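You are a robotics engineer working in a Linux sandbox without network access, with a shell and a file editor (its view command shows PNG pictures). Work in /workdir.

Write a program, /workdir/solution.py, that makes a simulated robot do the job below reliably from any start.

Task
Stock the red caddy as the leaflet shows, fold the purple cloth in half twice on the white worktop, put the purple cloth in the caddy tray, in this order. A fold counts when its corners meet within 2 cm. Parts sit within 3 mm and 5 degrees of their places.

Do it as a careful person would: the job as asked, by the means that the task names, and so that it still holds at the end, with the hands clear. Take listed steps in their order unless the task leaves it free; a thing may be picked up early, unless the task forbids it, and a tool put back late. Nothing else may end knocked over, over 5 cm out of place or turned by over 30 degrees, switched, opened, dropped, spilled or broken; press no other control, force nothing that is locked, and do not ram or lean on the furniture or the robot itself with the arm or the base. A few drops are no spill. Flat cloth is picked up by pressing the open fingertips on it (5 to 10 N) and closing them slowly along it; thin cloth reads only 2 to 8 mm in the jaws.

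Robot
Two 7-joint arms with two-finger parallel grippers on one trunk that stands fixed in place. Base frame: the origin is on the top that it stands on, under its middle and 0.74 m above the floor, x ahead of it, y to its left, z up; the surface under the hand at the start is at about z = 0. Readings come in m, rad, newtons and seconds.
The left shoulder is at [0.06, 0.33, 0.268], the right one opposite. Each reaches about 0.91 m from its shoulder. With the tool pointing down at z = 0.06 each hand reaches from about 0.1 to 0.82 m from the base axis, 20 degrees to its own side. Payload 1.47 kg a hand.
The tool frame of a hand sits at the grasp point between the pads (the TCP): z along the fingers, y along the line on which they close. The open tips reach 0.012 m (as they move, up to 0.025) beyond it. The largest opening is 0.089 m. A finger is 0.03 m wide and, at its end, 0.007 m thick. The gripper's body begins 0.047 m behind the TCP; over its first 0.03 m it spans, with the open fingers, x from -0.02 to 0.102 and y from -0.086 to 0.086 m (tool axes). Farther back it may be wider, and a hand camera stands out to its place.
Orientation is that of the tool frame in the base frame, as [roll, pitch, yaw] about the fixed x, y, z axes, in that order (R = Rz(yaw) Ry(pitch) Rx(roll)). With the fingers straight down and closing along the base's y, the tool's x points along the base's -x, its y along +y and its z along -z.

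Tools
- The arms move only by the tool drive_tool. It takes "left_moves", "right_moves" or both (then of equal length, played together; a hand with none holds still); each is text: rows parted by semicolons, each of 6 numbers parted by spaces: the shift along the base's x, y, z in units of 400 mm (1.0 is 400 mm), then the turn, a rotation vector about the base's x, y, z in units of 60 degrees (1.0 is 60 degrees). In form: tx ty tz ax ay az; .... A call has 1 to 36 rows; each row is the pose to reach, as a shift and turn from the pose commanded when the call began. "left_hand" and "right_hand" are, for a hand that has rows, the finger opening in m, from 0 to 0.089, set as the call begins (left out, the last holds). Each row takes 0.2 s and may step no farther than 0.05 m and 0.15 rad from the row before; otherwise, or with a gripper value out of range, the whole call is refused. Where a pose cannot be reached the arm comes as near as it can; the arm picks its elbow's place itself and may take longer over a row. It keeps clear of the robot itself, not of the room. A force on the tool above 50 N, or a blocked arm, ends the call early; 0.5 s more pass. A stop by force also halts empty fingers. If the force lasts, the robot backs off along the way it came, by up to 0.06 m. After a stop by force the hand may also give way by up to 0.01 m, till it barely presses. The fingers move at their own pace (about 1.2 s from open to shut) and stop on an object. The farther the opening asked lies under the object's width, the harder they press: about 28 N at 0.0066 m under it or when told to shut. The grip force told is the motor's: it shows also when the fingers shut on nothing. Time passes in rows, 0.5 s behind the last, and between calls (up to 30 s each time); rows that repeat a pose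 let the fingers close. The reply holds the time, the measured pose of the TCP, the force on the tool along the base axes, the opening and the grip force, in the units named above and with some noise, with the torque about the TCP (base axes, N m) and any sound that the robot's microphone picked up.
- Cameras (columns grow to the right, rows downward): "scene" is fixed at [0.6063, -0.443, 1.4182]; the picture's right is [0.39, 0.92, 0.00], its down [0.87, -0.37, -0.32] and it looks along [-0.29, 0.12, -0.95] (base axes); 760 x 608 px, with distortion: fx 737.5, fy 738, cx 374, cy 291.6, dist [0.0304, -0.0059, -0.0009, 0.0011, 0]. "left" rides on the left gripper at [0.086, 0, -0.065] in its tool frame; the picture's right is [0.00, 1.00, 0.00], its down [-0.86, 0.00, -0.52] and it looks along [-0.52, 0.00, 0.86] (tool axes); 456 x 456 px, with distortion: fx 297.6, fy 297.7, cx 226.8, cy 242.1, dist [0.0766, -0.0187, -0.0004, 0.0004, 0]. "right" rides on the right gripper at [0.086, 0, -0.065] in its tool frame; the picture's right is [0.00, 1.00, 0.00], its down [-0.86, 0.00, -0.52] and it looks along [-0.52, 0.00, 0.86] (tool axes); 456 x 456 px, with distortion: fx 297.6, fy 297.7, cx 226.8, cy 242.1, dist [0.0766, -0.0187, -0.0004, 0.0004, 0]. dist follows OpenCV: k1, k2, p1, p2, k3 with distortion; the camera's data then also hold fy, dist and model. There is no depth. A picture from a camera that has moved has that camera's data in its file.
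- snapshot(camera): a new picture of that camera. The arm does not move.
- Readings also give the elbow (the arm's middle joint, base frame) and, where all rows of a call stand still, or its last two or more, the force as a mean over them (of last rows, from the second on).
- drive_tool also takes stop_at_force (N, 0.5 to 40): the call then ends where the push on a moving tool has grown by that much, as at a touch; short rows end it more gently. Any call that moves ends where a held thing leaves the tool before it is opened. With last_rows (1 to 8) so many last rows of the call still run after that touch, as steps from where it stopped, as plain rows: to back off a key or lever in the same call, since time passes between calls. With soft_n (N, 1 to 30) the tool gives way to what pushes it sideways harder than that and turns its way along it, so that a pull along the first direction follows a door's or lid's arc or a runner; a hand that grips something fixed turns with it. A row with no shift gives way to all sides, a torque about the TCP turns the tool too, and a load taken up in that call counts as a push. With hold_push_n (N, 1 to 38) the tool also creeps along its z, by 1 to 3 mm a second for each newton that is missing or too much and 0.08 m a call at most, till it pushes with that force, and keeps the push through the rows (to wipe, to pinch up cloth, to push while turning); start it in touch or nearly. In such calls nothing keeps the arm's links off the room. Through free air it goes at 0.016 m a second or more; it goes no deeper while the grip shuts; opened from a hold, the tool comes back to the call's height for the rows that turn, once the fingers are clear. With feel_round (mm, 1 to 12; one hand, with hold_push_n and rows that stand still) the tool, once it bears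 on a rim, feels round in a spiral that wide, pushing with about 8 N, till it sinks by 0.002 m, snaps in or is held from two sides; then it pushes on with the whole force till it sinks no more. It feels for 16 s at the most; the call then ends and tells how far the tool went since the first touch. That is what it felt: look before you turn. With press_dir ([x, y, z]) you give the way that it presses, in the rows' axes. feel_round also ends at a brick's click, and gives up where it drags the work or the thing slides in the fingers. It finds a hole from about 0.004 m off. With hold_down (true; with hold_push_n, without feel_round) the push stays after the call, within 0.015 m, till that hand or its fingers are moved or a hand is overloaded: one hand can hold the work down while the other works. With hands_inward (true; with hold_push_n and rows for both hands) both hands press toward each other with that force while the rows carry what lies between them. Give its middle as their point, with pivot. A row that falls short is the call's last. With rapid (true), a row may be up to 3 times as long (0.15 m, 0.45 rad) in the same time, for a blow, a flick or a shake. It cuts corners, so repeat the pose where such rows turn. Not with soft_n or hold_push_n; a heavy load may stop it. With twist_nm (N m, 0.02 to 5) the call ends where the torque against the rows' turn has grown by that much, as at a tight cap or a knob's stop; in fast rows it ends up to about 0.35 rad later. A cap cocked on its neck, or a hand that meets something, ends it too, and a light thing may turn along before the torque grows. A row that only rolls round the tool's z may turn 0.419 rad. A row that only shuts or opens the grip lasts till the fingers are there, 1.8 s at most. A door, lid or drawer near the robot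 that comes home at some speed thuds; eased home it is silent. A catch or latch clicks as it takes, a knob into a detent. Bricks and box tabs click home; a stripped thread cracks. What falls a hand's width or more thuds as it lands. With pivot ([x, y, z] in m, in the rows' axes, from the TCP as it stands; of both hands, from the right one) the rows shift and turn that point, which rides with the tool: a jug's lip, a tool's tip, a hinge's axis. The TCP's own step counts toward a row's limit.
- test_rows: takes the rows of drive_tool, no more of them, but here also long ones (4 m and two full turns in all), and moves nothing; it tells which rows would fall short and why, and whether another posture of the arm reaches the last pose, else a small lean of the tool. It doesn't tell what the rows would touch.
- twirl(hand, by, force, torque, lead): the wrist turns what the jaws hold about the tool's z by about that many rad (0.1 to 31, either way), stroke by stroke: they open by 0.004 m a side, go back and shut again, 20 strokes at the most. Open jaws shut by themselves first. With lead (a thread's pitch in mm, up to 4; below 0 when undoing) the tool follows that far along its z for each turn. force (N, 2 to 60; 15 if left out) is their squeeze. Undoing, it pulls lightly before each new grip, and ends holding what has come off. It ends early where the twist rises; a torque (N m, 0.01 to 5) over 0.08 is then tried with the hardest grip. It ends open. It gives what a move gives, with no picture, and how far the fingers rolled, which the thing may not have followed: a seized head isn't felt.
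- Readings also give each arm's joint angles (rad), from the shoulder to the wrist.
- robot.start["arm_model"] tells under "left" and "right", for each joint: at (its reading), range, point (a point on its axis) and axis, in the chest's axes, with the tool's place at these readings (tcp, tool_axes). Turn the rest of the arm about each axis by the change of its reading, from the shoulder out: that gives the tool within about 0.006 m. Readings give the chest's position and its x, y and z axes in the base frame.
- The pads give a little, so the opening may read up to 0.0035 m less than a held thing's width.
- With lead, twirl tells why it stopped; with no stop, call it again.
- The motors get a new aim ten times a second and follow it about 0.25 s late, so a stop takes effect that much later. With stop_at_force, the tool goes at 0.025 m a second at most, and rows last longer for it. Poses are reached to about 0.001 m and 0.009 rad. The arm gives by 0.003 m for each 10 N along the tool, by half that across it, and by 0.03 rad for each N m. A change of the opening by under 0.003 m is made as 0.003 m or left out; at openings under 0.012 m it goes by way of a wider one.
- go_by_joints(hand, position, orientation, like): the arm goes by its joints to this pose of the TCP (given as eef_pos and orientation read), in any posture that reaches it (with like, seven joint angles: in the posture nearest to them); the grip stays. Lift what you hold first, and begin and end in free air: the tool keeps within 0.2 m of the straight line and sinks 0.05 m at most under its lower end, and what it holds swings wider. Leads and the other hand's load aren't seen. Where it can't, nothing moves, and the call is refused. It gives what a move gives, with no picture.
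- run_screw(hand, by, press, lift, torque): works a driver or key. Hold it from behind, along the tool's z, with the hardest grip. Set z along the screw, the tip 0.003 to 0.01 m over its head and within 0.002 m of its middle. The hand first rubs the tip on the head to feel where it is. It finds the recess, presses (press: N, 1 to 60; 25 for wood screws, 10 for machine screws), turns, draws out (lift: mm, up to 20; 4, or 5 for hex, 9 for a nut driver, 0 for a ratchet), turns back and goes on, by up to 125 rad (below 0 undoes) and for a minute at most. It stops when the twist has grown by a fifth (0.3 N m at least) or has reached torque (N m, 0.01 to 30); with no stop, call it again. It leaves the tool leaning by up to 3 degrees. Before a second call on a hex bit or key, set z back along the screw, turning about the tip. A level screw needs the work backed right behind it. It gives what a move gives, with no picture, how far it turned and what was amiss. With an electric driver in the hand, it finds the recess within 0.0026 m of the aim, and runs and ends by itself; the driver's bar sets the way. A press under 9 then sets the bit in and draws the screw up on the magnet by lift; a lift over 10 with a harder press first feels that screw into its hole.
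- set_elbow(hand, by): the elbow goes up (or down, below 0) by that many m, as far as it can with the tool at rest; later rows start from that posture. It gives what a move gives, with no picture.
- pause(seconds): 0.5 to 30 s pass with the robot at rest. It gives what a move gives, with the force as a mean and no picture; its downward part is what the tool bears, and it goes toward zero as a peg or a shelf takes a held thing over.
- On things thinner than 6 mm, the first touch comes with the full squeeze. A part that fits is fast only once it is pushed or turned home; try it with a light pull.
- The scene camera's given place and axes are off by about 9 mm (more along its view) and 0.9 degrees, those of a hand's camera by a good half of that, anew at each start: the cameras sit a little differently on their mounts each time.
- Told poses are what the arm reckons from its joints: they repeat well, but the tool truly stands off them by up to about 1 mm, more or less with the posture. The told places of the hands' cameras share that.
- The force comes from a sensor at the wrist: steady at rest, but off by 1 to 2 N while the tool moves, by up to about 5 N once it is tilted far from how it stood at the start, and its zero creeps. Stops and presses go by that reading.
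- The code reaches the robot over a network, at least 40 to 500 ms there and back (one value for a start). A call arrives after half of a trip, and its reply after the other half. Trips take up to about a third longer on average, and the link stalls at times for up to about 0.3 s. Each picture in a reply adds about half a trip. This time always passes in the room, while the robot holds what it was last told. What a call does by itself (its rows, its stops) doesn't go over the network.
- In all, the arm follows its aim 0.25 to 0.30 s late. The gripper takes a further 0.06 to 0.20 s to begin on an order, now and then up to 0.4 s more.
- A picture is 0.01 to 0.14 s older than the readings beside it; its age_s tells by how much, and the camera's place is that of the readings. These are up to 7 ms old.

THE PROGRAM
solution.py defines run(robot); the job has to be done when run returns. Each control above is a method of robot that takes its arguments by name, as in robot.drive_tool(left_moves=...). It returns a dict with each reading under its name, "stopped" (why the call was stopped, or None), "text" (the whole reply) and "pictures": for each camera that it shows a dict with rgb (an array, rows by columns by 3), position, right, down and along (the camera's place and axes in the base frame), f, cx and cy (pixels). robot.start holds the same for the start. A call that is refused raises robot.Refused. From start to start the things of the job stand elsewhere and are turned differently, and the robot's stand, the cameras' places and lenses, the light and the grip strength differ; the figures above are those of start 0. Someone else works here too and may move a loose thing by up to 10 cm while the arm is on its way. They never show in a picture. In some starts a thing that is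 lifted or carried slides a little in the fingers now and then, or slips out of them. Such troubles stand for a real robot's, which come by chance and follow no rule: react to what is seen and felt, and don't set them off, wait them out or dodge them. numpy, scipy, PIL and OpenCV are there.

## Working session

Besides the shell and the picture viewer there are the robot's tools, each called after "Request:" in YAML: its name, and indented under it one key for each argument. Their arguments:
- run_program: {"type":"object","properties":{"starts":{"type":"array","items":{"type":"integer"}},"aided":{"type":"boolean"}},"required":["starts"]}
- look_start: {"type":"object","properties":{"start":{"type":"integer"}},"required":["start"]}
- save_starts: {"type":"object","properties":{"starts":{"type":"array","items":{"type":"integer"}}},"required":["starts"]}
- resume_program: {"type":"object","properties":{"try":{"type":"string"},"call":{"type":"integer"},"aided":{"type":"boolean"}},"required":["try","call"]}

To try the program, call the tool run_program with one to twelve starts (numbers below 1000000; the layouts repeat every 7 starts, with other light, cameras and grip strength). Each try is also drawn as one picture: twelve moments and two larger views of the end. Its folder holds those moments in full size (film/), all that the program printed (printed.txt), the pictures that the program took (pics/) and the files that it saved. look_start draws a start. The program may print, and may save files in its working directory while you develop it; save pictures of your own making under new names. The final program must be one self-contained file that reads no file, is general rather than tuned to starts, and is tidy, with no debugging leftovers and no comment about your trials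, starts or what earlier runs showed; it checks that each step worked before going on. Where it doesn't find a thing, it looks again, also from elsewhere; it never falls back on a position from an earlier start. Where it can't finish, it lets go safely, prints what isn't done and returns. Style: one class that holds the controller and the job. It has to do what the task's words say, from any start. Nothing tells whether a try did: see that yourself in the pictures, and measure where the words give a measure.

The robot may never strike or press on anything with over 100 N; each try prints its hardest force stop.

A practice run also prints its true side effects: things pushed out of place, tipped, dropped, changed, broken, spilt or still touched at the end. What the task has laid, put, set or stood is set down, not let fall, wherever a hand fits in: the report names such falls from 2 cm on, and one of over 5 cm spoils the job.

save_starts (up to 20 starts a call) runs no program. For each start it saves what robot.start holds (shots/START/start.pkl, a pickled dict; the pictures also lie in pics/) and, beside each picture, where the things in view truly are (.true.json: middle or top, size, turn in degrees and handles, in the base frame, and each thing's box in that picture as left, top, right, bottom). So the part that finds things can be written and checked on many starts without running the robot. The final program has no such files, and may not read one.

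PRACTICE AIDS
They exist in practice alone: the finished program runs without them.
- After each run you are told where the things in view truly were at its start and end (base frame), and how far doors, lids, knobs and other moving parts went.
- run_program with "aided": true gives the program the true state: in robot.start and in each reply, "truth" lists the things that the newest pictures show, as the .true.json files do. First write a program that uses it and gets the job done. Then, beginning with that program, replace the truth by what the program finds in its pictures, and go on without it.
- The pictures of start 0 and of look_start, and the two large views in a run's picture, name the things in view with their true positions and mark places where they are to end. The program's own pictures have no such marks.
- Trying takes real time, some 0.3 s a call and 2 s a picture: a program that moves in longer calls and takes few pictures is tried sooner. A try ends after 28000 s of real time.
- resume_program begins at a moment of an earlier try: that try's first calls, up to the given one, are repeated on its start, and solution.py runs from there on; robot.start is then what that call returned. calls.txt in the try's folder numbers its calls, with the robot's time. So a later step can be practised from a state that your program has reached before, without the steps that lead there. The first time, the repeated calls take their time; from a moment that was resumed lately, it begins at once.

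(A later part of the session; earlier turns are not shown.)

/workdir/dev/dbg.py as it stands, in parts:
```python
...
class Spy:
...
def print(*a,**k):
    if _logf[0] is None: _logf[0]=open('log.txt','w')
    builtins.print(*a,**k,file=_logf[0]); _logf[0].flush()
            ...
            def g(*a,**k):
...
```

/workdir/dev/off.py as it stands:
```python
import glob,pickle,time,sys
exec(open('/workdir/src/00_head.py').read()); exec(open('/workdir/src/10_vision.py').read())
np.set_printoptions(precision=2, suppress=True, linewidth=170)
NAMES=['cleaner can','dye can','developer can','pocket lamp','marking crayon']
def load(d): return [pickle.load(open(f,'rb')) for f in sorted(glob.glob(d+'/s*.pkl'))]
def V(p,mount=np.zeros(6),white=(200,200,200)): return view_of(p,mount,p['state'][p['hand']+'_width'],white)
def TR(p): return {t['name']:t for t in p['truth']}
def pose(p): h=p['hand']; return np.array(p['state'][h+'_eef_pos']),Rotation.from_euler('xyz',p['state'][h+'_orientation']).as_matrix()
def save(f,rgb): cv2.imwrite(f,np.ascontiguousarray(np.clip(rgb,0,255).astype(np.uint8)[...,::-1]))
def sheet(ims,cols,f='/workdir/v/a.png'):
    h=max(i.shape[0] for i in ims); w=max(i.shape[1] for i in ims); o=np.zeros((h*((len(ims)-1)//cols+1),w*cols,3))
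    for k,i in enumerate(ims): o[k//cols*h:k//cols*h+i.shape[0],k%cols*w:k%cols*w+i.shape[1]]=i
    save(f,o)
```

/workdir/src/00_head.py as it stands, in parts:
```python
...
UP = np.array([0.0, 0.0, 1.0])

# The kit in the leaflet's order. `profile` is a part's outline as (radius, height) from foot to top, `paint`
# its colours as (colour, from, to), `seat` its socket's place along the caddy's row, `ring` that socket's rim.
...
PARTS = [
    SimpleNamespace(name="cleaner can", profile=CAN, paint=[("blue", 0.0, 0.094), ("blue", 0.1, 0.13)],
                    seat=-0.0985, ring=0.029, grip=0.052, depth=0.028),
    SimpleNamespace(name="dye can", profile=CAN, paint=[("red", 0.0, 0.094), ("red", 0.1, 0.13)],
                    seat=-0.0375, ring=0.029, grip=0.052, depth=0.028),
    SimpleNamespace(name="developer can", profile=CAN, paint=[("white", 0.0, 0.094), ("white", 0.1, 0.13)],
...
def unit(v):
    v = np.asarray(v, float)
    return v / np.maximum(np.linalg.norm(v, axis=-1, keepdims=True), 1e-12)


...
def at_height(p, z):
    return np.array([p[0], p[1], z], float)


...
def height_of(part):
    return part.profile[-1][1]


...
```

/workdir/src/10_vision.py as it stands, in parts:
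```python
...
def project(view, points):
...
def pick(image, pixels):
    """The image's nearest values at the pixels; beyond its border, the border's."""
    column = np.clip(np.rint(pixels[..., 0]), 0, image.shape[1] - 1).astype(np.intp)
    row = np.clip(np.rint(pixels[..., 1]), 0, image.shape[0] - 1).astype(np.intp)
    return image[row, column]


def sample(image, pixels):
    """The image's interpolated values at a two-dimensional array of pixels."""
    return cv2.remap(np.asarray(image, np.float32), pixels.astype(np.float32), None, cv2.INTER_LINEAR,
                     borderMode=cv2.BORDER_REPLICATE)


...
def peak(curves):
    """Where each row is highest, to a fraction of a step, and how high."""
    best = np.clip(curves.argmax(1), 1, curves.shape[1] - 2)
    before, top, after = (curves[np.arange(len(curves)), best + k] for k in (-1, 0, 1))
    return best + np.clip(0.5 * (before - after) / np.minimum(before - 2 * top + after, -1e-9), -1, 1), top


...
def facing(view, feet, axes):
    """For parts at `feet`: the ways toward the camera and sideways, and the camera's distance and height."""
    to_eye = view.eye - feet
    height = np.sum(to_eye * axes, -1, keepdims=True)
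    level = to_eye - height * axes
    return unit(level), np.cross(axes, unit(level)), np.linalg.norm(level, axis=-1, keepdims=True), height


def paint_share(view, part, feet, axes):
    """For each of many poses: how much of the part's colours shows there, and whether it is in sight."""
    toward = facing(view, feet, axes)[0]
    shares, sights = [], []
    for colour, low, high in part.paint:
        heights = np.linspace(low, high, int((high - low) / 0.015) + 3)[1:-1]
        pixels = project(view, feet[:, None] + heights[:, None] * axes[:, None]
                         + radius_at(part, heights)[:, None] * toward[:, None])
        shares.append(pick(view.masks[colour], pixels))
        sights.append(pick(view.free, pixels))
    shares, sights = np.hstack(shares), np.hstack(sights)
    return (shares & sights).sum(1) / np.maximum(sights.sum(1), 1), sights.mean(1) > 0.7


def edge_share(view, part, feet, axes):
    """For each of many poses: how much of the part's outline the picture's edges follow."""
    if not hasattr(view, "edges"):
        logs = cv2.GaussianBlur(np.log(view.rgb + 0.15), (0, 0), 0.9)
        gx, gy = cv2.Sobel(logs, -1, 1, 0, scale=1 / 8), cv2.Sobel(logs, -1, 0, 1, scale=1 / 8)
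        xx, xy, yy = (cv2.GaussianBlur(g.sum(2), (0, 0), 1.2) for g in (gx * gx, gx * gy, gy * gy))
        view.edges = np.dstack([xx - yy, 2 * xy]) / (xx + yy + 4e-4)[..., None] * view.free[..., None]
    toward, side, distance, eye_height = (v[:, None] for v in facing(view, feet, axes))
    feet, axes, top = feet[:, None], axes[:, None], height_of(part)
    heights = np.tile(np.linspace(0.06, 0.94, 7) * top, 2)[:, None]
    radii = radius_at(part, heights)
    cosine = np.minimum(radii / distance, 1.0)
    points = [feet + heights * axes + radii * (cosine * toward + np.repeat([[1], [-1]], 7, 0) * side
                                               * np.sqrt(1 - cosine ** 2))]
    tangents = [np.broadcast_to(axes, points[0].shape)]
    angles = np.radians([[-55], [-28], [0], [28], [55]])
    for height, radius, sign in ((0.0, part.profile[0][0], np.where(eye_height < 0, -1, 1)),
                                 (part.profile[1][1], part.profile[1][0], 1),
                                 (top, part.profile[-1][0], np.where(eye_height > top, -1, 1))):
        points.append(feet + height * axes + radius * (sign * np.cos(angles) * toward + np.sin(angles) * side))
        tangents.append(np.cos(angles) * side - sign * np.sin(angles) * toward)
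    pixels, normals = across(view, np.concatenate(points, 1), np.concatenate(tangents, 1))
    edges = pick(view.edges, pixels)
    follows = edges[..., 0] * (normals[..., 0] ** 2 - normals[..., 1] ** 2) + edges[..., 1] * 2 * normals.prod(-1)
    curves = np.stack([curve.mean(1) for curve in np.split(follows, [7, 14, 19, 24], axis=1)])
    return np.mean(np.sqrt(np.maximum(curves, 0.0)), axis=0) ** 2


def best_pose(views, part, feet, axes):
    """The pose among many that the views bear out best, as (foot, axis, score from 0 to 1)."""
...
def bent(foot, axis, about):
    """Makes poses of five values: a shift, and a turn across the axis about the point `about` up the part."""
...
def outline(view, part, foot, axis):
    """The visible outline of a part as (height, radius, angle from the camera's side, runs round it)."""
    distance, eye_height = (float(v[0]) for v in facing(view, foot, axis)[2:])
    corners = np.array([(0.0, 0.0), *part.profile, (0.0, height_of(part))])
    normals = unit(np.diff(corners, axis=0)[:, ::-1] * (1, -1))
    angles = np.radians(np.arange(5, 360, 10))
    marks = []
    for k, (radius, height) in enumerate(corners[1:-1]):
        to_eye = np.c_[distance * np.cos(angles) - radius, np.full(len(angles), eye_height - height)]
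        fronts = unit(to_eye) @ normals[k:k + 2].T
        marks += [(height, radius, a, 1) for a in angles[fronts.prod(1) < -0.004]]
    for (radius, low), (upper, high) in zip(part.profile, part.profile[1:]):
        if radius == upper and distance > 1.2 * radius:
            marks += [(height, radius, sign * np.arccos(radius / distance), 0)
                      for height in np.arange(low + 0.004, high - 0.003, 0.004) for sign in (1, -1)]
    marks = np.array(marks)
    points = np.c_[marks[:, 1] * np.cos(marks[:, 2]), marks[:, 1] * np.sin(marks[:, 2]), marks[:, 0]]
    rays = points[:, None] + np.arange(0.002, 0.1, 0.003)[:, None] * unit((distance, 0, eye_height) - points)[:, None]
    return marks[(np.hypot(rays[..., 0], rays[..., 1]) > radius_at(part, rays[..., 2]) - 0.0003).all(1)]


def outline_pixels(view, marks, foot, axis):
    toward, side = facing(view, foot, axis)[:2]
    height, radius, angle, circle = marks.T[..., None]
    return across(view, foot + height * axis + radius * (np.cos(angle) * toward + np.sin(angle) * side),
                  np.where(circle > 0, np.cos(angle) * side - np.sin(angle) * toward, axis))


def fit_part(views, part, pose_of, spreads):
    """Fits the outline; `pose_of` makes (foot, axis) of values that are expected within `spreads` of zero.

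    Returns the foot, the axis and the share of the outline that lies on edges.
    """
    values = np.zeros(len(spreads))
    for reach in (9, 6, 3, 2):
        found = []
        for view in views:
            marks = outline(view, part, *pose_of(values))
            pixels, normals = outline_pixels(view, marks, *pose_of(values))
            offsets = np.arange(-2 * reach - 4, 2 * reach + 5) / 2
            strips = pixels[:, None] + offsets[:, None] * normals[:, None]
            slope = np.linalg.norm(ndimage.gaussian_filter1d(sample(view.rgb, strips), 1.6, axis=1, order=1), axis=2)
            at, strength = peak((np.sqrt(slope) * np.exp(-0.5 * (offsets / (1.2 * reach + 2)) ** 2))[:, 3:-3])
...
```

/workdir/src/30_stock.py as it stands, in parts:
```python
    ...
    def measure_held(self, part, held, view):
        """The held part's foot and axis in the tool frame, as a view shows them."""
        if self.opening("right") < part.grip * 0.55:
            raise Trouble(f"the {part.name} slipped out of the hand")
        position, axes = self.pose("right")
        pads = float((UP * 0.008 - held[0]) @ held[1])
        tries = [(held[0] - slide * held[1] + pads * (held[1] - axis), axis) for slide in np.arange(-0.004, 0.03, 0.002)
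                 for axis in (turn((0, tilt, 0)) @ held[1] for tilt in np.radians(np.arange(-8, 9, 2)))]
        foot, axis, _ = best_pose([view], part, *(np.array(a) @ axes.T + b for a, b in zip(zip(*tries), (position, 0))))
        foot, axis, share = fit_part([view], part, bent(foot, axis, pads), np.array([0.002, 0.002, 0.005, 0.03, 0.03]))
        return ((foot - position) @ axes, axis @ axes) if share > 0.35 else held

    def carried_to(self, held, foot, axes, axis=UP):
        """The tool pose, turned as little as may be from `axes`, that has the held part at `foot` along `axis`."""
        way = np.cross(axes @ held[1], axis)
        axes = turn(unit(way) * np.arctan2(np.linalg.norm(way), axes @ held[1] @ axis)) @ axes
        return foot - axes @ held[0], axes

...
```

View /workdir/v/a.png

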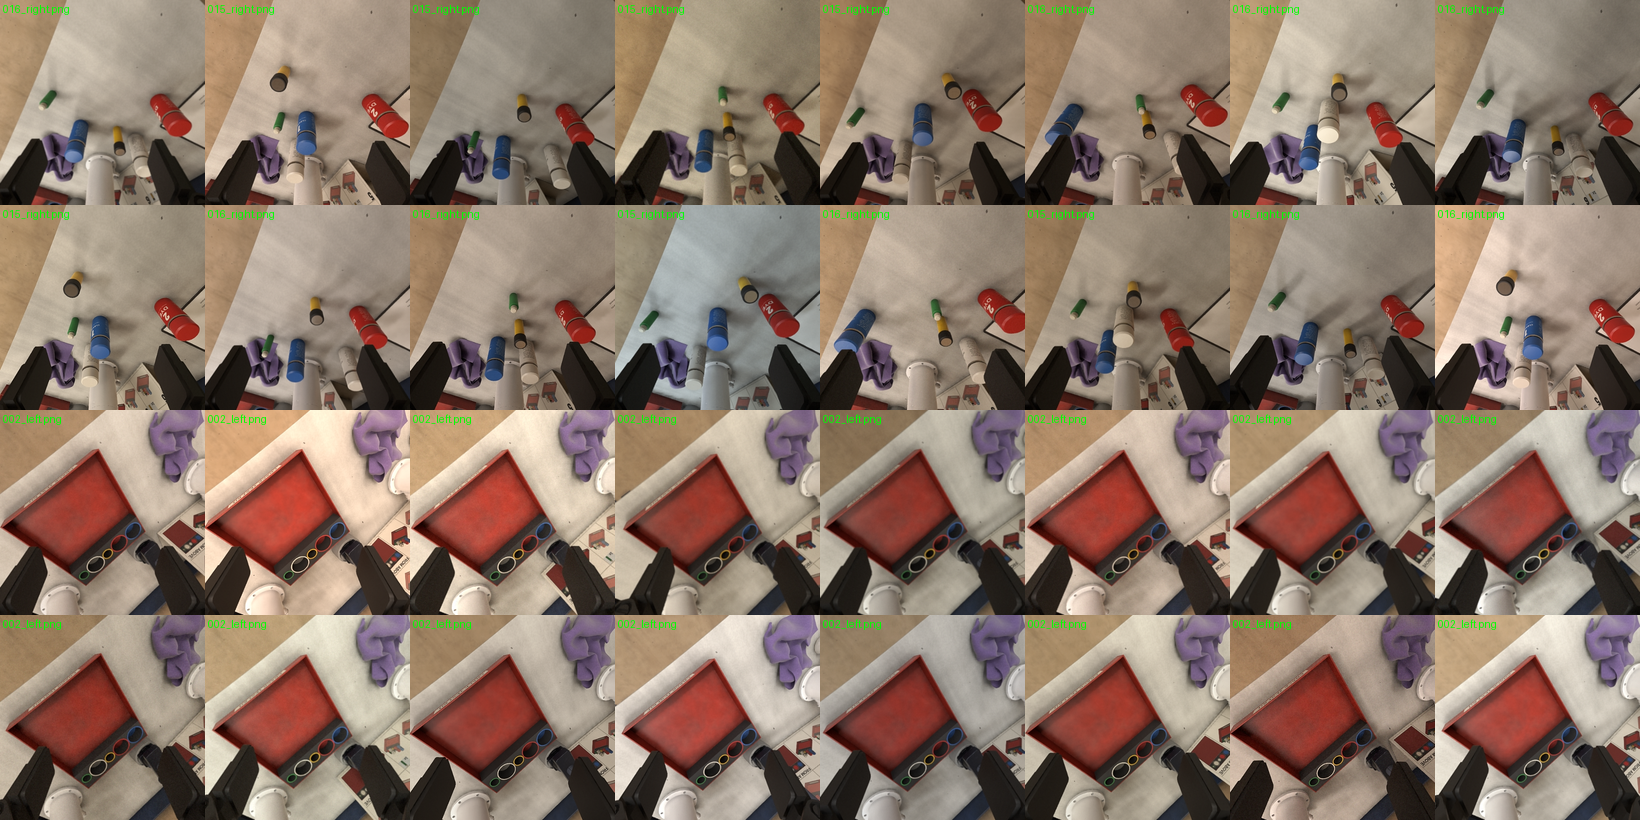

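```bash
cd /workdir; cat > dev/t3.py <<'EOF'
exec(open('/workdir/dev/off.py').read())
exec('class J:\n'+open('/workdir/src/30_stock.py').read())
CAL=pickle.load(open('/workdir/v/cal.pkl','rb'))
ims=[];E={}
for d in sorted(glob.glob('/workdir/runs/01[01]_*')):
    P=load(d); w,m,c=CAL[d,'right']; line=d[-2:]
    for k,part in enumerate(PARTS):
        ps=[p for p in P if p['tag']=='above %d'%k]
        if not ps: continue
        p=ps[0]; v=V(p,m,w); q,Q=pose(p); j=J(); j.pose=lambda h:(q,Q); j.opening=lambda h:p['state']['right_width']
        ax=UP@Q; ax[1]=0; held=(np.array([0,0,0.008])-ax*(height_of(part)-part.depth-0.008),ax)
        f,a=j.measure_held(part,held,v); t=TR(p)[NAMES[k]]
        mid=f+a*height_of(part)/2; e=(mid-(np.array(t['centre'])-q)@Q)*1000; tilt=np.degrees(np.arccos((Q@a)[2]))
        E.setdefault(k,[]).append(np.r_[e,tilt-t['tilt'],np.degrees(a[1]),mid[1]*1000,f is held[0]])
        if d[-2:] in (sys.argv[1:] or ['21','22']):
            im=p['rgb'].copy(); im=cv2.resize(im,None,fx=2,fy=2,interpolation=cv2.INTER_CUBIC)
            px,_=outline_pixels(v,outline(v,part,q+Q@f,Q@a),q+Q@f,Q@a)
            for u in px: cv2.circle(im,(int(u[0]*2+.5),int(u[1]*2+.5)),1,(0,255,0),-1)
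            ims.append(im[230:,290:630])
for k in E: print(k,np.mean(E[k],0),np.std(E[k],0),np.abs(E[k]).max(0))
sheet(ims,5)
EOF
python3 dev/t3.py
```

```text
0 [ 1.16  0.58 20.39  5.11  0.53  0.47  0.  ] [2.28 0.88 4.7  2.88 1.26 0.83 0.  ] [ 5.89  2.17 28.02 12.03  2.92  1.7   0.  ]
1 [ 0.77  0.3  24.16  1.58 -0.52  0.25  0.  ] [1.38 0.73 2.1  1.85 0.65 0.72 0.  ] [ 3.63  1.38 27.98  6.59  1.44  1.49  0.  ]
3 [-2.66 -0.13  3.08  5.    0.54 -0.29  0.  ] [4.06 0.7  3.56 2.12 1.12 0.66 0.  ] [11.75  1.6   8.17  7.63  3.21  1.4   0.  ]
4 [-1.6  -0.   -3.75  5.07  0.43 -0.16  0.38] [2.47 0.67 4.26 5.01 0.86 0.59 0.48] [ 6.24  1.29 10.23 11.82  2.3   1.48  1.  ]
2 [ 0.34  1.33 17.89  4.45 -0.98  1.13  0.  ] [3.41 1.08 5.65 2.82 1.09 0.92 0.  ] [ 8.99  3.51 28.04 10.03  2.52  2.24  0.  ]
```

View /workdir/v/a.png

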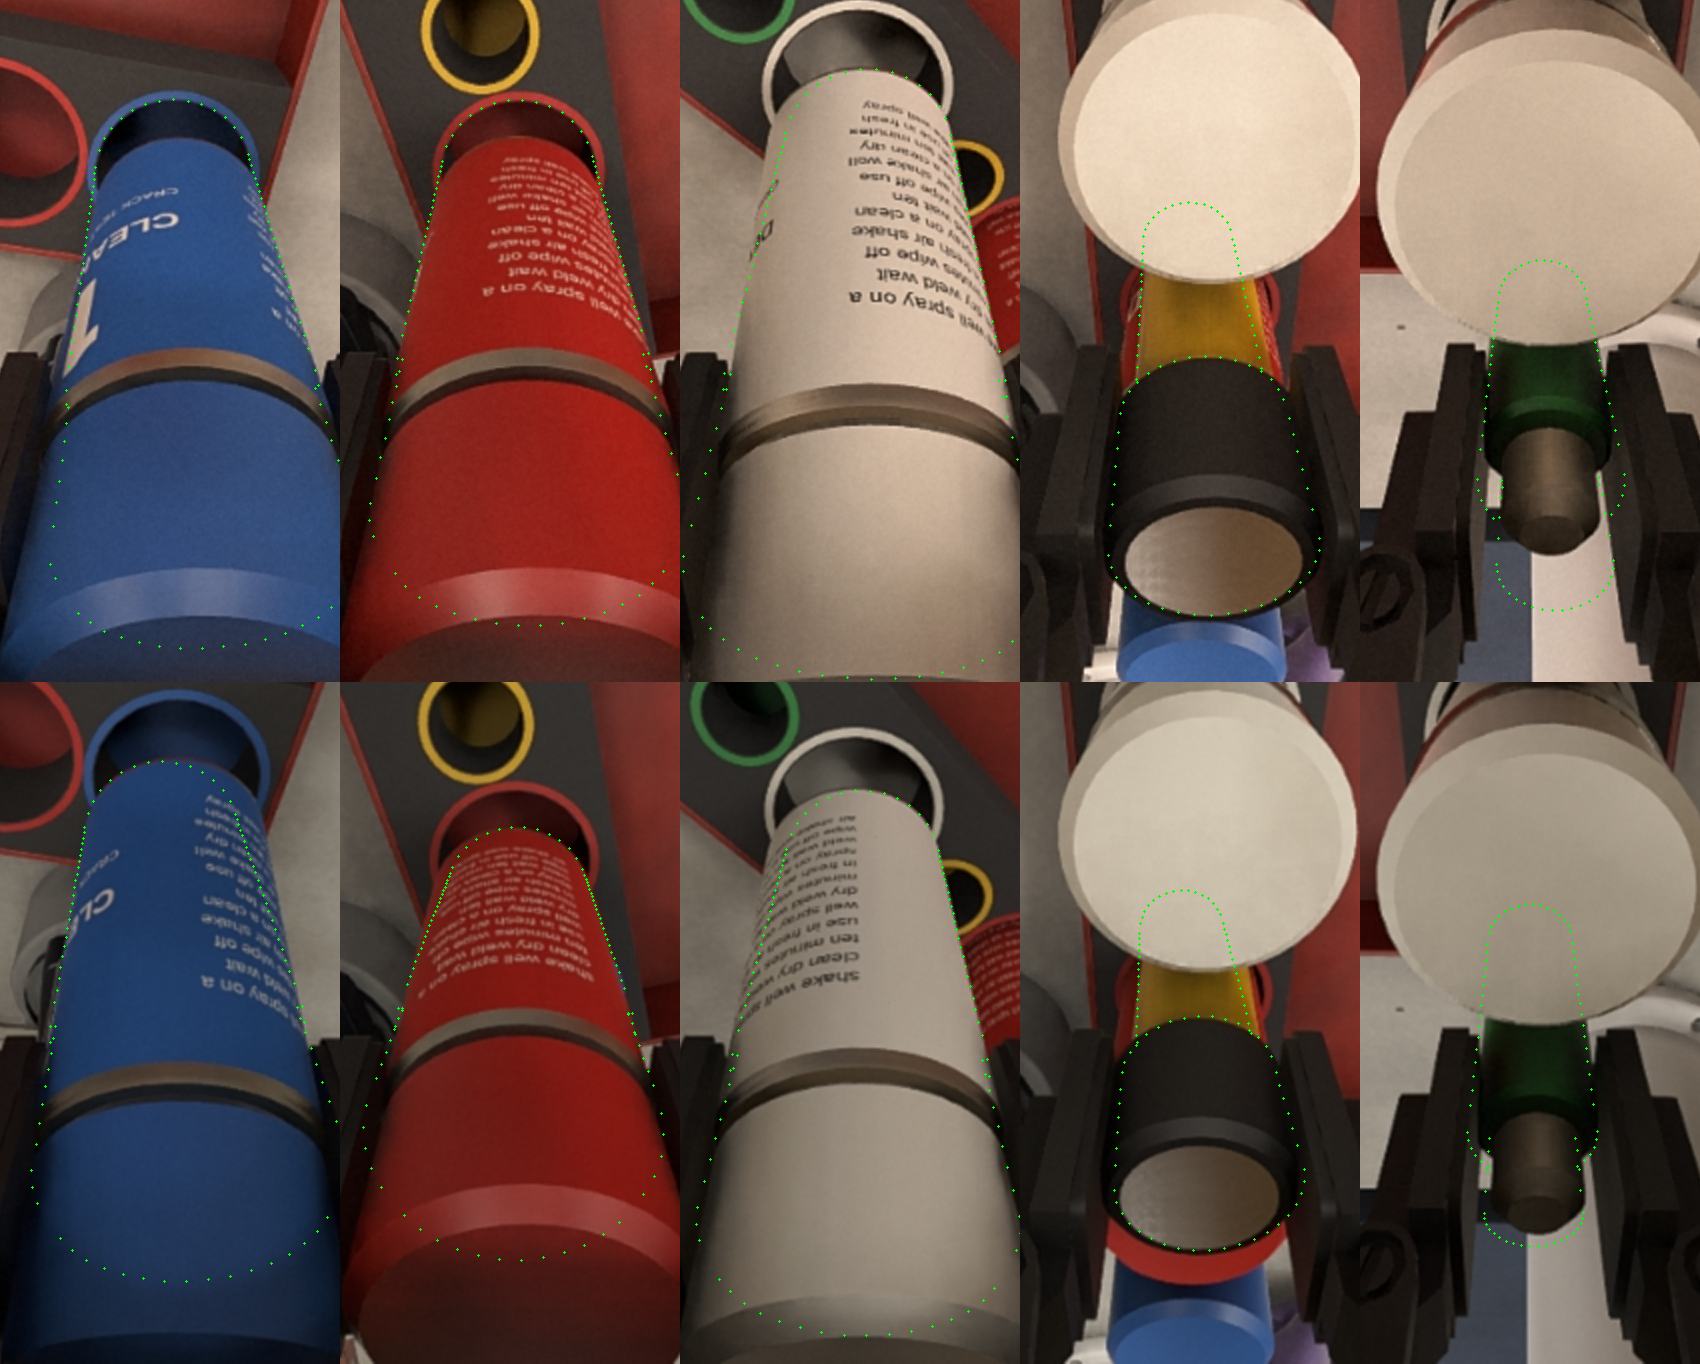

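```bash
cd /workdir; cat > dev/t4.py <<'EOF'
exec(open('/workdir/dev/off.py').read())
CAL=pickle.load(open('/workdir/v/cal.pkl','rb'))
# unwrap the near side of each standing part: height profile, averaged over starts
rows=[]
for k in (0,2,3,4):
  part=PARTS[k]; strips=[]
  for tag in ('hover','low'):
    for d in sorted(glob.glob('/workdir/runs/01[01]_*'))[:10]:
        w,m,c=CAL[d,'right']; p=[p for p in load(d) if p['tag']=='%s %d'%(tag,k)][0]; v=V(p,m,w)
        f=at_height(TR(p)[NAMES[k]]['centre'],0)
        hs=np.arange(0.14,-0.006,-0.0002); to,si=facing(v,f,UP)[:2]; r=part.grip/2 if k!=3 else np.where(hs>0.074,0.017,0.014)[:,None,None]
        an=np.linspace(-0.3,0.3,16)[None,:,None]
        pts=f+hs[:,None,None]*UP+r*(np.cos(an)*to+np.sin(an)*si)
        strips.append(sample(v.rgb,project(v,pts))*255)
  im=np.hstack(strips+[np.full((len(hs),70,3),255)]).astype(np.uint8).copy()
  for z in np.arange(0,0.14,0.01): y=int((0.14-z)/0.0002); cv2.line(im,(310,y),(330,y),(0,200,0)); cv2.putText(im,'%.0f'%(z*1000),(332,y+4),0,0.4,(0,0,0))
  rows.append(im)
sheet(rows,4)
EOF
python3 dev/t4.py
```

```text
(no output)
```

View /workdir/v/a.png

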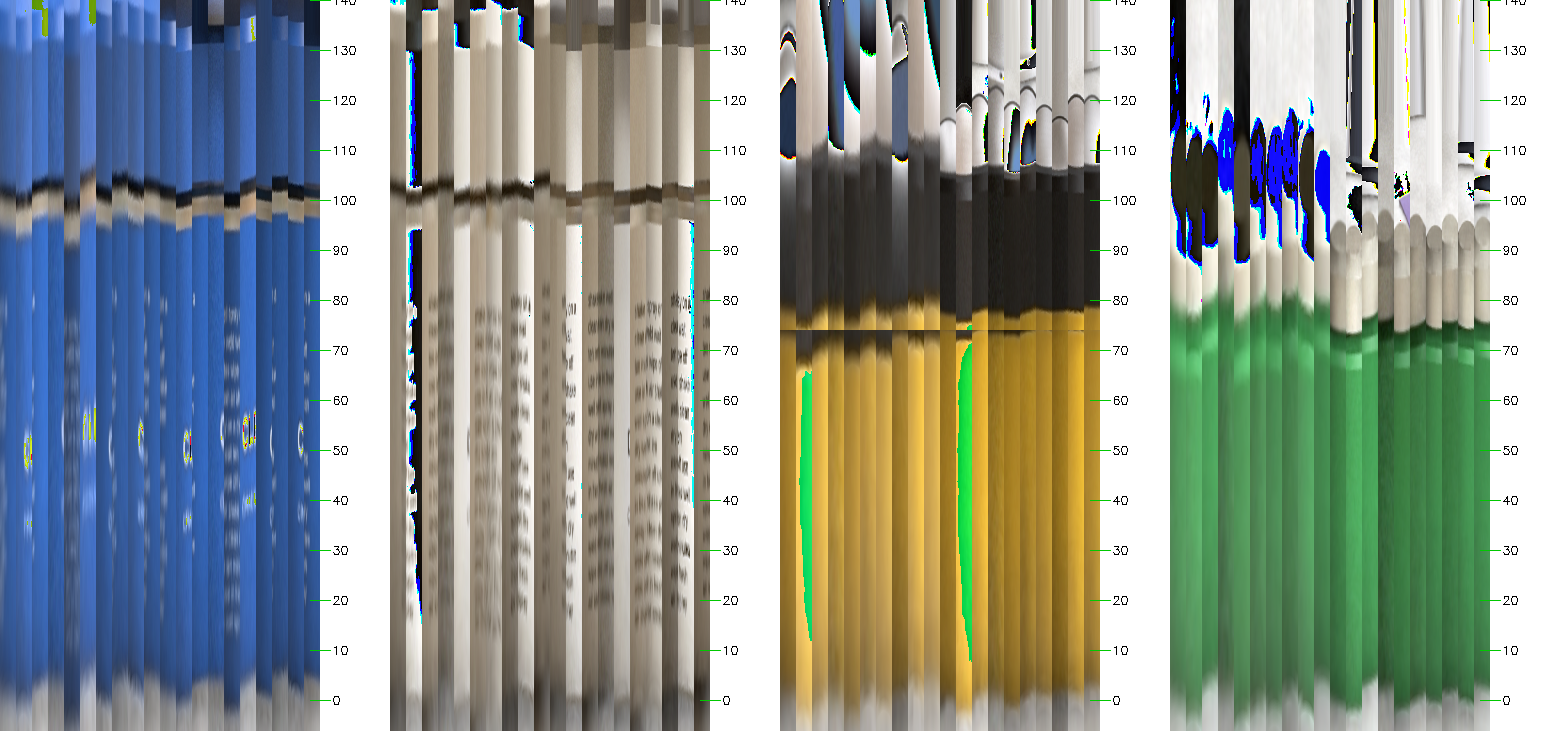

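```bash
cd /workdir; python3 - <<'EOF'
s=open('src/00_head.py').read()
a=s.index('# The kit in'); b=s.index('HUES')
s=s[:a]+'''# The kit in the leaflet's order. `profile` is a part's outline as (radius, height) from foot to top, `lines`
# the circles that show on it, `paint` its colours as (colour, from, to), `grip` its width in the jaws, `depth`
# how far under its top it is taken, `seat` its socket's place along the caddy's row, `ring` that socket's rim.
CAN = dict(profile=[(0.026, 0.0), (0.026, 0.0995), (0.025, 0.102), (0.025, 0.131), (0.022, 0.134)],
           lines=[(0.026, 0.0955), (0.025, 0.102)], grip=0.052, depth=0.024, ring=0.029)
PARTS = [
    SimpleNamespace(name="cleaner can", paint=[("blue", 0.0, 0.094), ("blue", 0.1, 0.13)], seat=-0.0985, **CAN),
    SimpleNamespace(name="dye can", paint=[("red", 0.0, 0.094), ("red", 0.1, 0.13)], seat=-0.0375, **CAN),
    SimpleNamespace(name="developer can", paint=[("white", 0.0, 0.094), ("white", 0.1, 0.13)], seat=0.0615, **CAN),
    SimpleNamespace(name="lamp", paint=[("yellow", 0.0, 0.068), ("black", 0.076, 0.104)], seat=0.012,
                    profile=[(0.014, 0.0), (0.014, 0.077), (0.017, 0.077), (0.017, 0.102), (0.015, 0.104)],
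                    lines=[(0.017, 0.077)], grip=0.034, depth=0.009, ring=0.017),
    SimpleNamespace(name="crayon", paint=[("green", 0.0, 0.068), ("white", 0.072, 0.086)], seat=0.1095,
                    profile=[(0.012, 0.0), (0.012, 0.068), (0.01, 0.07), (0.008, 0.07), (0.008, 0.082), (0.004, 0.086)],
                    lines=[(0.008, 0.07)], grip=0.024, depth=0.005, ring=0.015),
]
'''+s[b:]
open('src/00_head.py','w').write(s)
s=open('src/10_vision.py').read()
s=s.replace('''    for height, radius, sign in ((0.0, part.profile[0][0], np.where(eye_height < 0, -1, 1)),
                                 (part.profile[1][1], part.profile[1][0], 1),
                                 (top, part.profile[-1][0], np.where(eye_height > top, -1, 1))):
''','''    for radius, height, sign in [(*part.profile[0], np.where(eye_height < 0, -1, 1)),
                                 (*part.profile[-1], np.where(eye_height > top, -1, 1)),
                                 *((*line, 1) for line in part.lines)]:
''')
s=s.replace('''    curves = np.stack([curve.mean(1) for curve in np.split(follows, [7, 14, 19, 24], axis=1)])
    return np.mean(np.sqrt(np.maximum(curves, 0.0)), axis=0) ** 2
''','''    starts = [0, 7, *range(14, follows.shape[1], 5)]
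    sums, counts = (np.add.reduceat(np.float32(a), starts, axis=1) for a in (follows, pick(view.free, pixels)))
    return (np.sqrt(np.maximum(sums, 0.0) * counts).sum(1) / np.maximum(counts.sum(1), 20)) ** 2
''')
s=s.replace("sights.mean(1) > 0.7","sights.mean(1) > 0.6")
s=s.replace('''    for (radius, low), (upper, high) in zip''','''    for radius, height in part.lines:
        marks += [(height, radius, a, 1) for a in np.radians(np.arange(-48, 49, 6))]
    for (radius, low), (upper, high) in zip''')
open('src/10_vision.py','w').write(s)
EOF
cat > dev/t5.py <<'EOF'
exec(open('/workdir/dev/off.py').read())
CAL=pickle.load(open('/workdir/v/cal.pkl','rb'))
import collections
R=collections.defaultdict(list)
for d in sorted(glob.glob('/workdir/runs/01[01]_*')):
    P=load(d); w,m,c=CAL[d,'right']
    for k,part in enumerate(PARTS):
        ps=[[p for p in P if p['tag']=='%s %d'%(tag,k)][0] for tag in('hover','low')]; vs=[V(p,m,w) for p in ps]
        f0=at_height(TR(ps[0])[NAMES[k]]['centre'],0)
        f,a,q=fit_part(vs,part,lambda x:(f0+np.r_[x,0],UP),np.array([0.01,0.01]))
        for tag,v in zip('HL',vs):
            marks=outline(v,part,f,UP); px,n=outline_pixels(v,marks,f,UP); off=np.arange(-10,11)/2
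            sl=np.linalg.norm(ndimage.gaussian_filter1d(sample(v.rgb,px[:,None]+off[:,None]*n[:,None]),1.6,axis=1,order=1),axis=2)
            at,st=peak(sl[:,2:-2]); e=off[2]+at/2
            m2=marks+np.where(marks[:,3:]>0,[0.001,0,0,0],[0,0.001,0,0]); g=np.sum((outline_pixels(v,m2,f,UP)[0]-px)*n,1)
            for mk,ee,gg,ss,fr in zip(marks,e,g,st,pick(v.free,px)):
                if fr and ss>0.01 and abs(gg)>0.3: R[(max(k,2),'arc h%.4f r%.4f %s'%(mk[0],mk[1],'near' if np.cos(mk[2])>0 else 'far') if mk[3] else 'side r%.3f'%mk[1],tag)].append(ee/gg)
for k in sorted(R): print(k,len(R[k]),'median mm %.2f  iqr %.2f'%(np.median(R[k]),np.subtract(*np.percentile(R[k],[75,25]))))
EOF
python3 dev/t5.py
```

```text
(2, 'arc h0.0000 r0.0260 near', 'H') 269 median mm 1.23  iqr 1.73
(2, 'arc h0.0000 r0.0260 near', 'L') 514 median mm 1.93  iqr 1.37
(2, 'arc h0.0955 r0.0260 near', 'H') 816 median mm 5.09  iqr 2.24
(2, 'arc h0.0955 r0.0260 near', 'L') 784 median mm 0.36  iqr 0.34
(2, 'arc h0.0995 r0.0260 far', 'H') 38 median mm 0.19  iqr 1.88
(2, 'arc h0.0995 r0.0260 near', 'L') 104 median mm -1.95  iqr 0.98
(2, 'arc h0.1020 r0.0250 near', 'H') 816 median mm -3.11  iqr 2.95
(2, 'arc h0.1020 r0.0250 near', 'L') 826 median mm 0.05  iqr 0.48
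(2, 'arc h0.1310 r0.0250 far', 'H') 620 median mm -0.84  iqr 0.62
(2, 'arc h0.1310 r0.0250 far', 'L') 21 median mm -0.44  iqr 0.57
(2, 'arc h0.1310 r0.0250 near', 'H') 45 median mm -0.70  iqr 1.14
(2, 'arc h0.1310 r0.0250 near', 'L') 65 median mm -0.72  iqr 0.72
(2, 'arc h0.1340 r0.0220 far', 'H') 227 median mm -0.82  iqr 0.34
(2, 'arc h0.1340 r0.0220 far', 'L') 7 median mm -0.42  iqr 0.72
(2, 'side r0.025', 'H') 574 median mm -0.12  iqr 0.42
(2, 'side r0.025', 'L') 570 median mm 0.03  iqr 0.19
(2, 'side r0.026', 'H') 2290 median mm 0.11  iqr 0.62
(2, 'side r0.026', 'L') 2292 median mm 0.19  iqr 0.26
(3, 'arc h0.0000 r0.0140 near', 'H') 112 median mm -0.97  iqr 1.54
(3, 'arc h0.0000 r0.0140 near', 'L') 196 median mm -0.06  iqr 0.78
(3, 'arc h0.0770 r0.0170 near', 'H') 463 median mm -0.24  iqr 0.66
(3, 'arc h0.0770 r0.0170 near', 'L') 498 median mm 0.16  iqr 0.23
(3, 'arc h0.1020 r0.0170 far', 'H') 267 median mm -1.66  iqr 2.62
(3, 'arc h0.1020 r0.0170 far', 'L') 86 median mm -0.77  iqr 0.26
(3, 'arc h0.1020 r0.0170 near', 'L') 32 median mm -1.16  iqr 1.17
(3, 'arc h0.1040 r0.0150 far', 'L') 200 median mm -0.68  iqr 0.23
(3, 'side r0.014', 'H') 460 median mm -0.41  iqr 0.75
(3, 'side r0.014', 'L') 542 median mm -0.17  iqr 0.32
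(3, 'side r0.017', 'H') 160 median mm -0.01  iqr 0.29
(3, 'side r0.017', 'L') 160 median mm -0.02  iqr 0.14
(4, 'arc h0.0000 r0.0120 near', 'H') 98 median mm -0.99  iqr 1.06
(4, 'arc h0.0000 r0.0120 near', 'L') 211 median mm -0.05  iqr 0.37
(4, 'arc h0.0680 r0.0120 far', 'H') 104 median mm -1.48  iqr 4.02
(4, 'arc h0.0680 r0.0120 far', 'L') 152 median mm -0.46  iqr 0.49
(4, 'arc h0.0700 r0.0080 far', 'L') 31 median mm 0.20  iqr 1.92
(4, 'arc h0.0700 r0.0080 near', 'H') 272 median mm 0.04  iqr 0.61
(4, 'arc h0.0700 r0.0080 near', 'L') 272 median mm 1.02  iqr 0.28
(4, 'arc h0.0820 r0.0080 far', 'H') 232 median mm -2.52  iqr 3.55
(4, 'arc h0.0820 r0.0080 far', 'L') 124 median mm 0.19  iqr 0.44
(4, 'arc h0.0860 r0.0040 far', 'L') 160 median mm -0.04  iqr 0.29
(4, 'side r0.008', 'H') 64 median mm 0.23  iqr 2.21
(4, 'side r0.008', 'L') 64 median mm 0.27  iqr 0.86
(4, 'side r0.012', 'H') 512 median mm -0.12  iqr 0.49
(4, 'side r0.012', 'L') 512 median mm -0.08  iqr 0.16
```

```bash
cd /workdir; python3 - <<'EOF'
s=open('src/00_head.py').read()
s=s.replace("[(0.026, 0.0), (0.026, 0.0995), (0.025, 0.102), (0.025, 0.131), (0.022, 0.134)]","[(0.024, 0.0), (0.026, 0.0018), (0.026, 0.098), (0.025, 0.102), (0.025, 0.130), (0.021, 0.134)]").replace("(0.026, 0.0955)","(0.026, 0.0958)")
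s=s.replace("(0.017, 0.102), (0.015, 0.104)","(0.017, 0.101), (0.014, 0.104)").replace("(0.012, 0.068), (0.01, 0.07), (0.008, 0.07)","(0.012, 0.0675), (0.009, 0.071), (0.008, 0.071)").replace("lines=[(0.008, 0.07)]","lines=[(0.008, 0.071)]")
open('src/00_head.py','w').write(s)
s=open('src/10_vision.py').read()
s=s.replace('''        marks += [(height, radius, a, 1) for a in np.radians(np.arange(-48, 49, 6))]
''','''        if view.focal[0] * distance / (distance ** 2 + (eye_height - height) ** 2) > 1200:
            marks += [(height, radius, a, 1) for a in np.radians(np.arange(-48, 49, 6))]
''')
s=s.replace("def fit_part(views, part, pose_of, spreads):","def fit_part(views, part, pose_of, spreads, reaches=(5, 3, 2)):").replace("for reach in (9, 6, 3, 2):","for reach in reaches:")
open('src/10_vision.py','w').write(s)
s=open('src/30_stock.py').read()
a=s.index('        tries = [(held[0]'); b=s.index('    def carried_to')
s=s[:a]+'''        slide, tilt, aside = (g.reshape(-1, 1) for g in np.meshgrid(
            np.arange(-0.003, 0.022, 0.0007), np.radians(np.arange(-5, 5.1, 0.5)), (-0.0008, 0.0, 0.0008)))
        sideways = np.cross((0, 1, 0), held[1])
        tilted = unit(held[1] + tilt * sideways)
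        feet = held[0] + pads * held[1] - (pads + slide) * tilted + aside * sideways
        foot, axis, _ = best_pose([view], part, position + feet @ axes.T, tilted @ axes.T)
        foot, axis, share = fit_part([view], part, bent(foot, axis, pads),
                                     np.array([0.0005, 0.0005, 0.001, 0.01, 0.01]), reaches=(3, 2))
        return ((foot - position) @ axes, axis @ axes) if share > 0.4 else held

'''+s[b:]
open('src/30_stock.py','w').write(s)
s=open('dev/t3.py').read()
s=s.replace("p['tag']=='above %d'%k","p['tag']==os.environ.get('TAG','above')+' %d'%k").replace("part.depth-0.008)","(0.028 if k<3 else part.depth)-0.008)").replace("ims=[]","import os; ims=[]")
s=s.replace("        if d[-2:] in","        if abs(e[0])>2.5 or abs(e[2])>3: print(d[-2:],k,e,tilt,t['tilt'])\n        if d[-2:] in")
open('dev/t3.py','w').write(s)
EOF
TAG=lifted python3 dev/t3.py;  python3 dev/t3.py | grep -v "^.. [34] "
```

```text
23 3 [-2.8   0.28  1.87] 0.9233234964232196 1
28 0 [-1.38  0.33  4.2 ] 0.26995160174298843 0
30 1 [-2.52 -0.36 -2.22] 2.1635317533451937 1
31 1 [-0.05 -0.39  5.84] 6.241230219365052 1
35 0 [ 1.29 -0.25  4.26] 5.37080550281782 1
0 [ 0.19  0.56 -0.17  0.55 -0.01  0.45  0.  ] [0.98 0.78 1.85 1.04 0.16 0.66 0.  ] [1.93 2.17 4.26 4.37 0.47 1.46 0.  ]
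1 [ 0.05  0.13 -1.08  0.6   0.01  0.08  0.  ] [1.07 0.66 1.89 1.23 0.35 0.64 0.  ] [2.52 1.26 5.84 5.24 1.26 1.29 0.  ]
3 [-1.61 -0.02  0.53  1.63  0.17 -0.18  0.  ] [1.66 0.64 1.26 0.99 0.48 0.55 0.  ] [5.7  1.28 2.26 4.08 1.19 1.14 0.  ]
4 [-1.98 -0.04 -0.62  2.92  0.44 -0.2   0.25] [1.33 0.67 1.03 2.03 0.63 0.56 0.43] [4.36 1.36 3.47 5.29 1.77 1.24 1.  ]
2 [-0.02  0.54 -1.47  0.28 -0.13  0.34  0.  ] [0.83 0.84 0.6  0.43 0.2  0.69 0.  ] [1.66 1.77 2.77 0.77 0.61 1.41 0.  ]Traceback (most recent call last):
  File "/workdir/dev/t3.py", line 12, in <module>
    f,a=j.measure_held(part,held,v); t=TR(p)[NAMES[k]]
        ~~~~~~~~~~~~~~^^^^^^^^^^^^^
  File "<string>", line 199, in measure_held
Trouble: the lamp slipped out of the hand
```

```bash
cd /workdir; sed -i 's/        if not ps: continue/        if not ps or ps[0]["state"]["right_width"]<0.01: continue/' dev/t3.py; TAG=lifted python3 dev/t3.py 31 35 | tail -5
```

```text
0 [ 0.24  0.51 -0.82  0.36 -0.02  0.49  0.  ] [0.8  0.86 0.98 0.39 0.15 0.89 0.  ] [1.4  1.83 2.38 1.08 0.41 1.67 0.  ]
1 [ 0.6   0.07 -0.48  0.46  0.01  0.02  0.  ] [0.71 0.74 1.15 0.29 0.16 0.76 0.  ] [2.04 1.51 2.06 1.08 0.42 1.22 0.  ]
2 [0.07 0.11 0.03 0.41 0.01 0.18 0.  ] [0.91 0.8  0.86 0.43 0.21 0.6  0.  ] [1.45 1.4  2.19 1.31 0.47 1.2  0.  ]
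3 [-1.47  0.2   1.58  0.36  0.14  0.22  0.  ] [0.91 0.88 0.86 0.35 0.43 0.73 0.  ] [2.87 1.81 2.56 0.88 0.84 1.24 0.  ]
4 [-0.7   0.22  0.01  0.14  0.25  0.23  0.  ] [0.79 0.88 0.34 0.27 0.56 0.8  0.  ] [2.39 1.77 0.86 0.54 1.51 1.66 0.  ]
```

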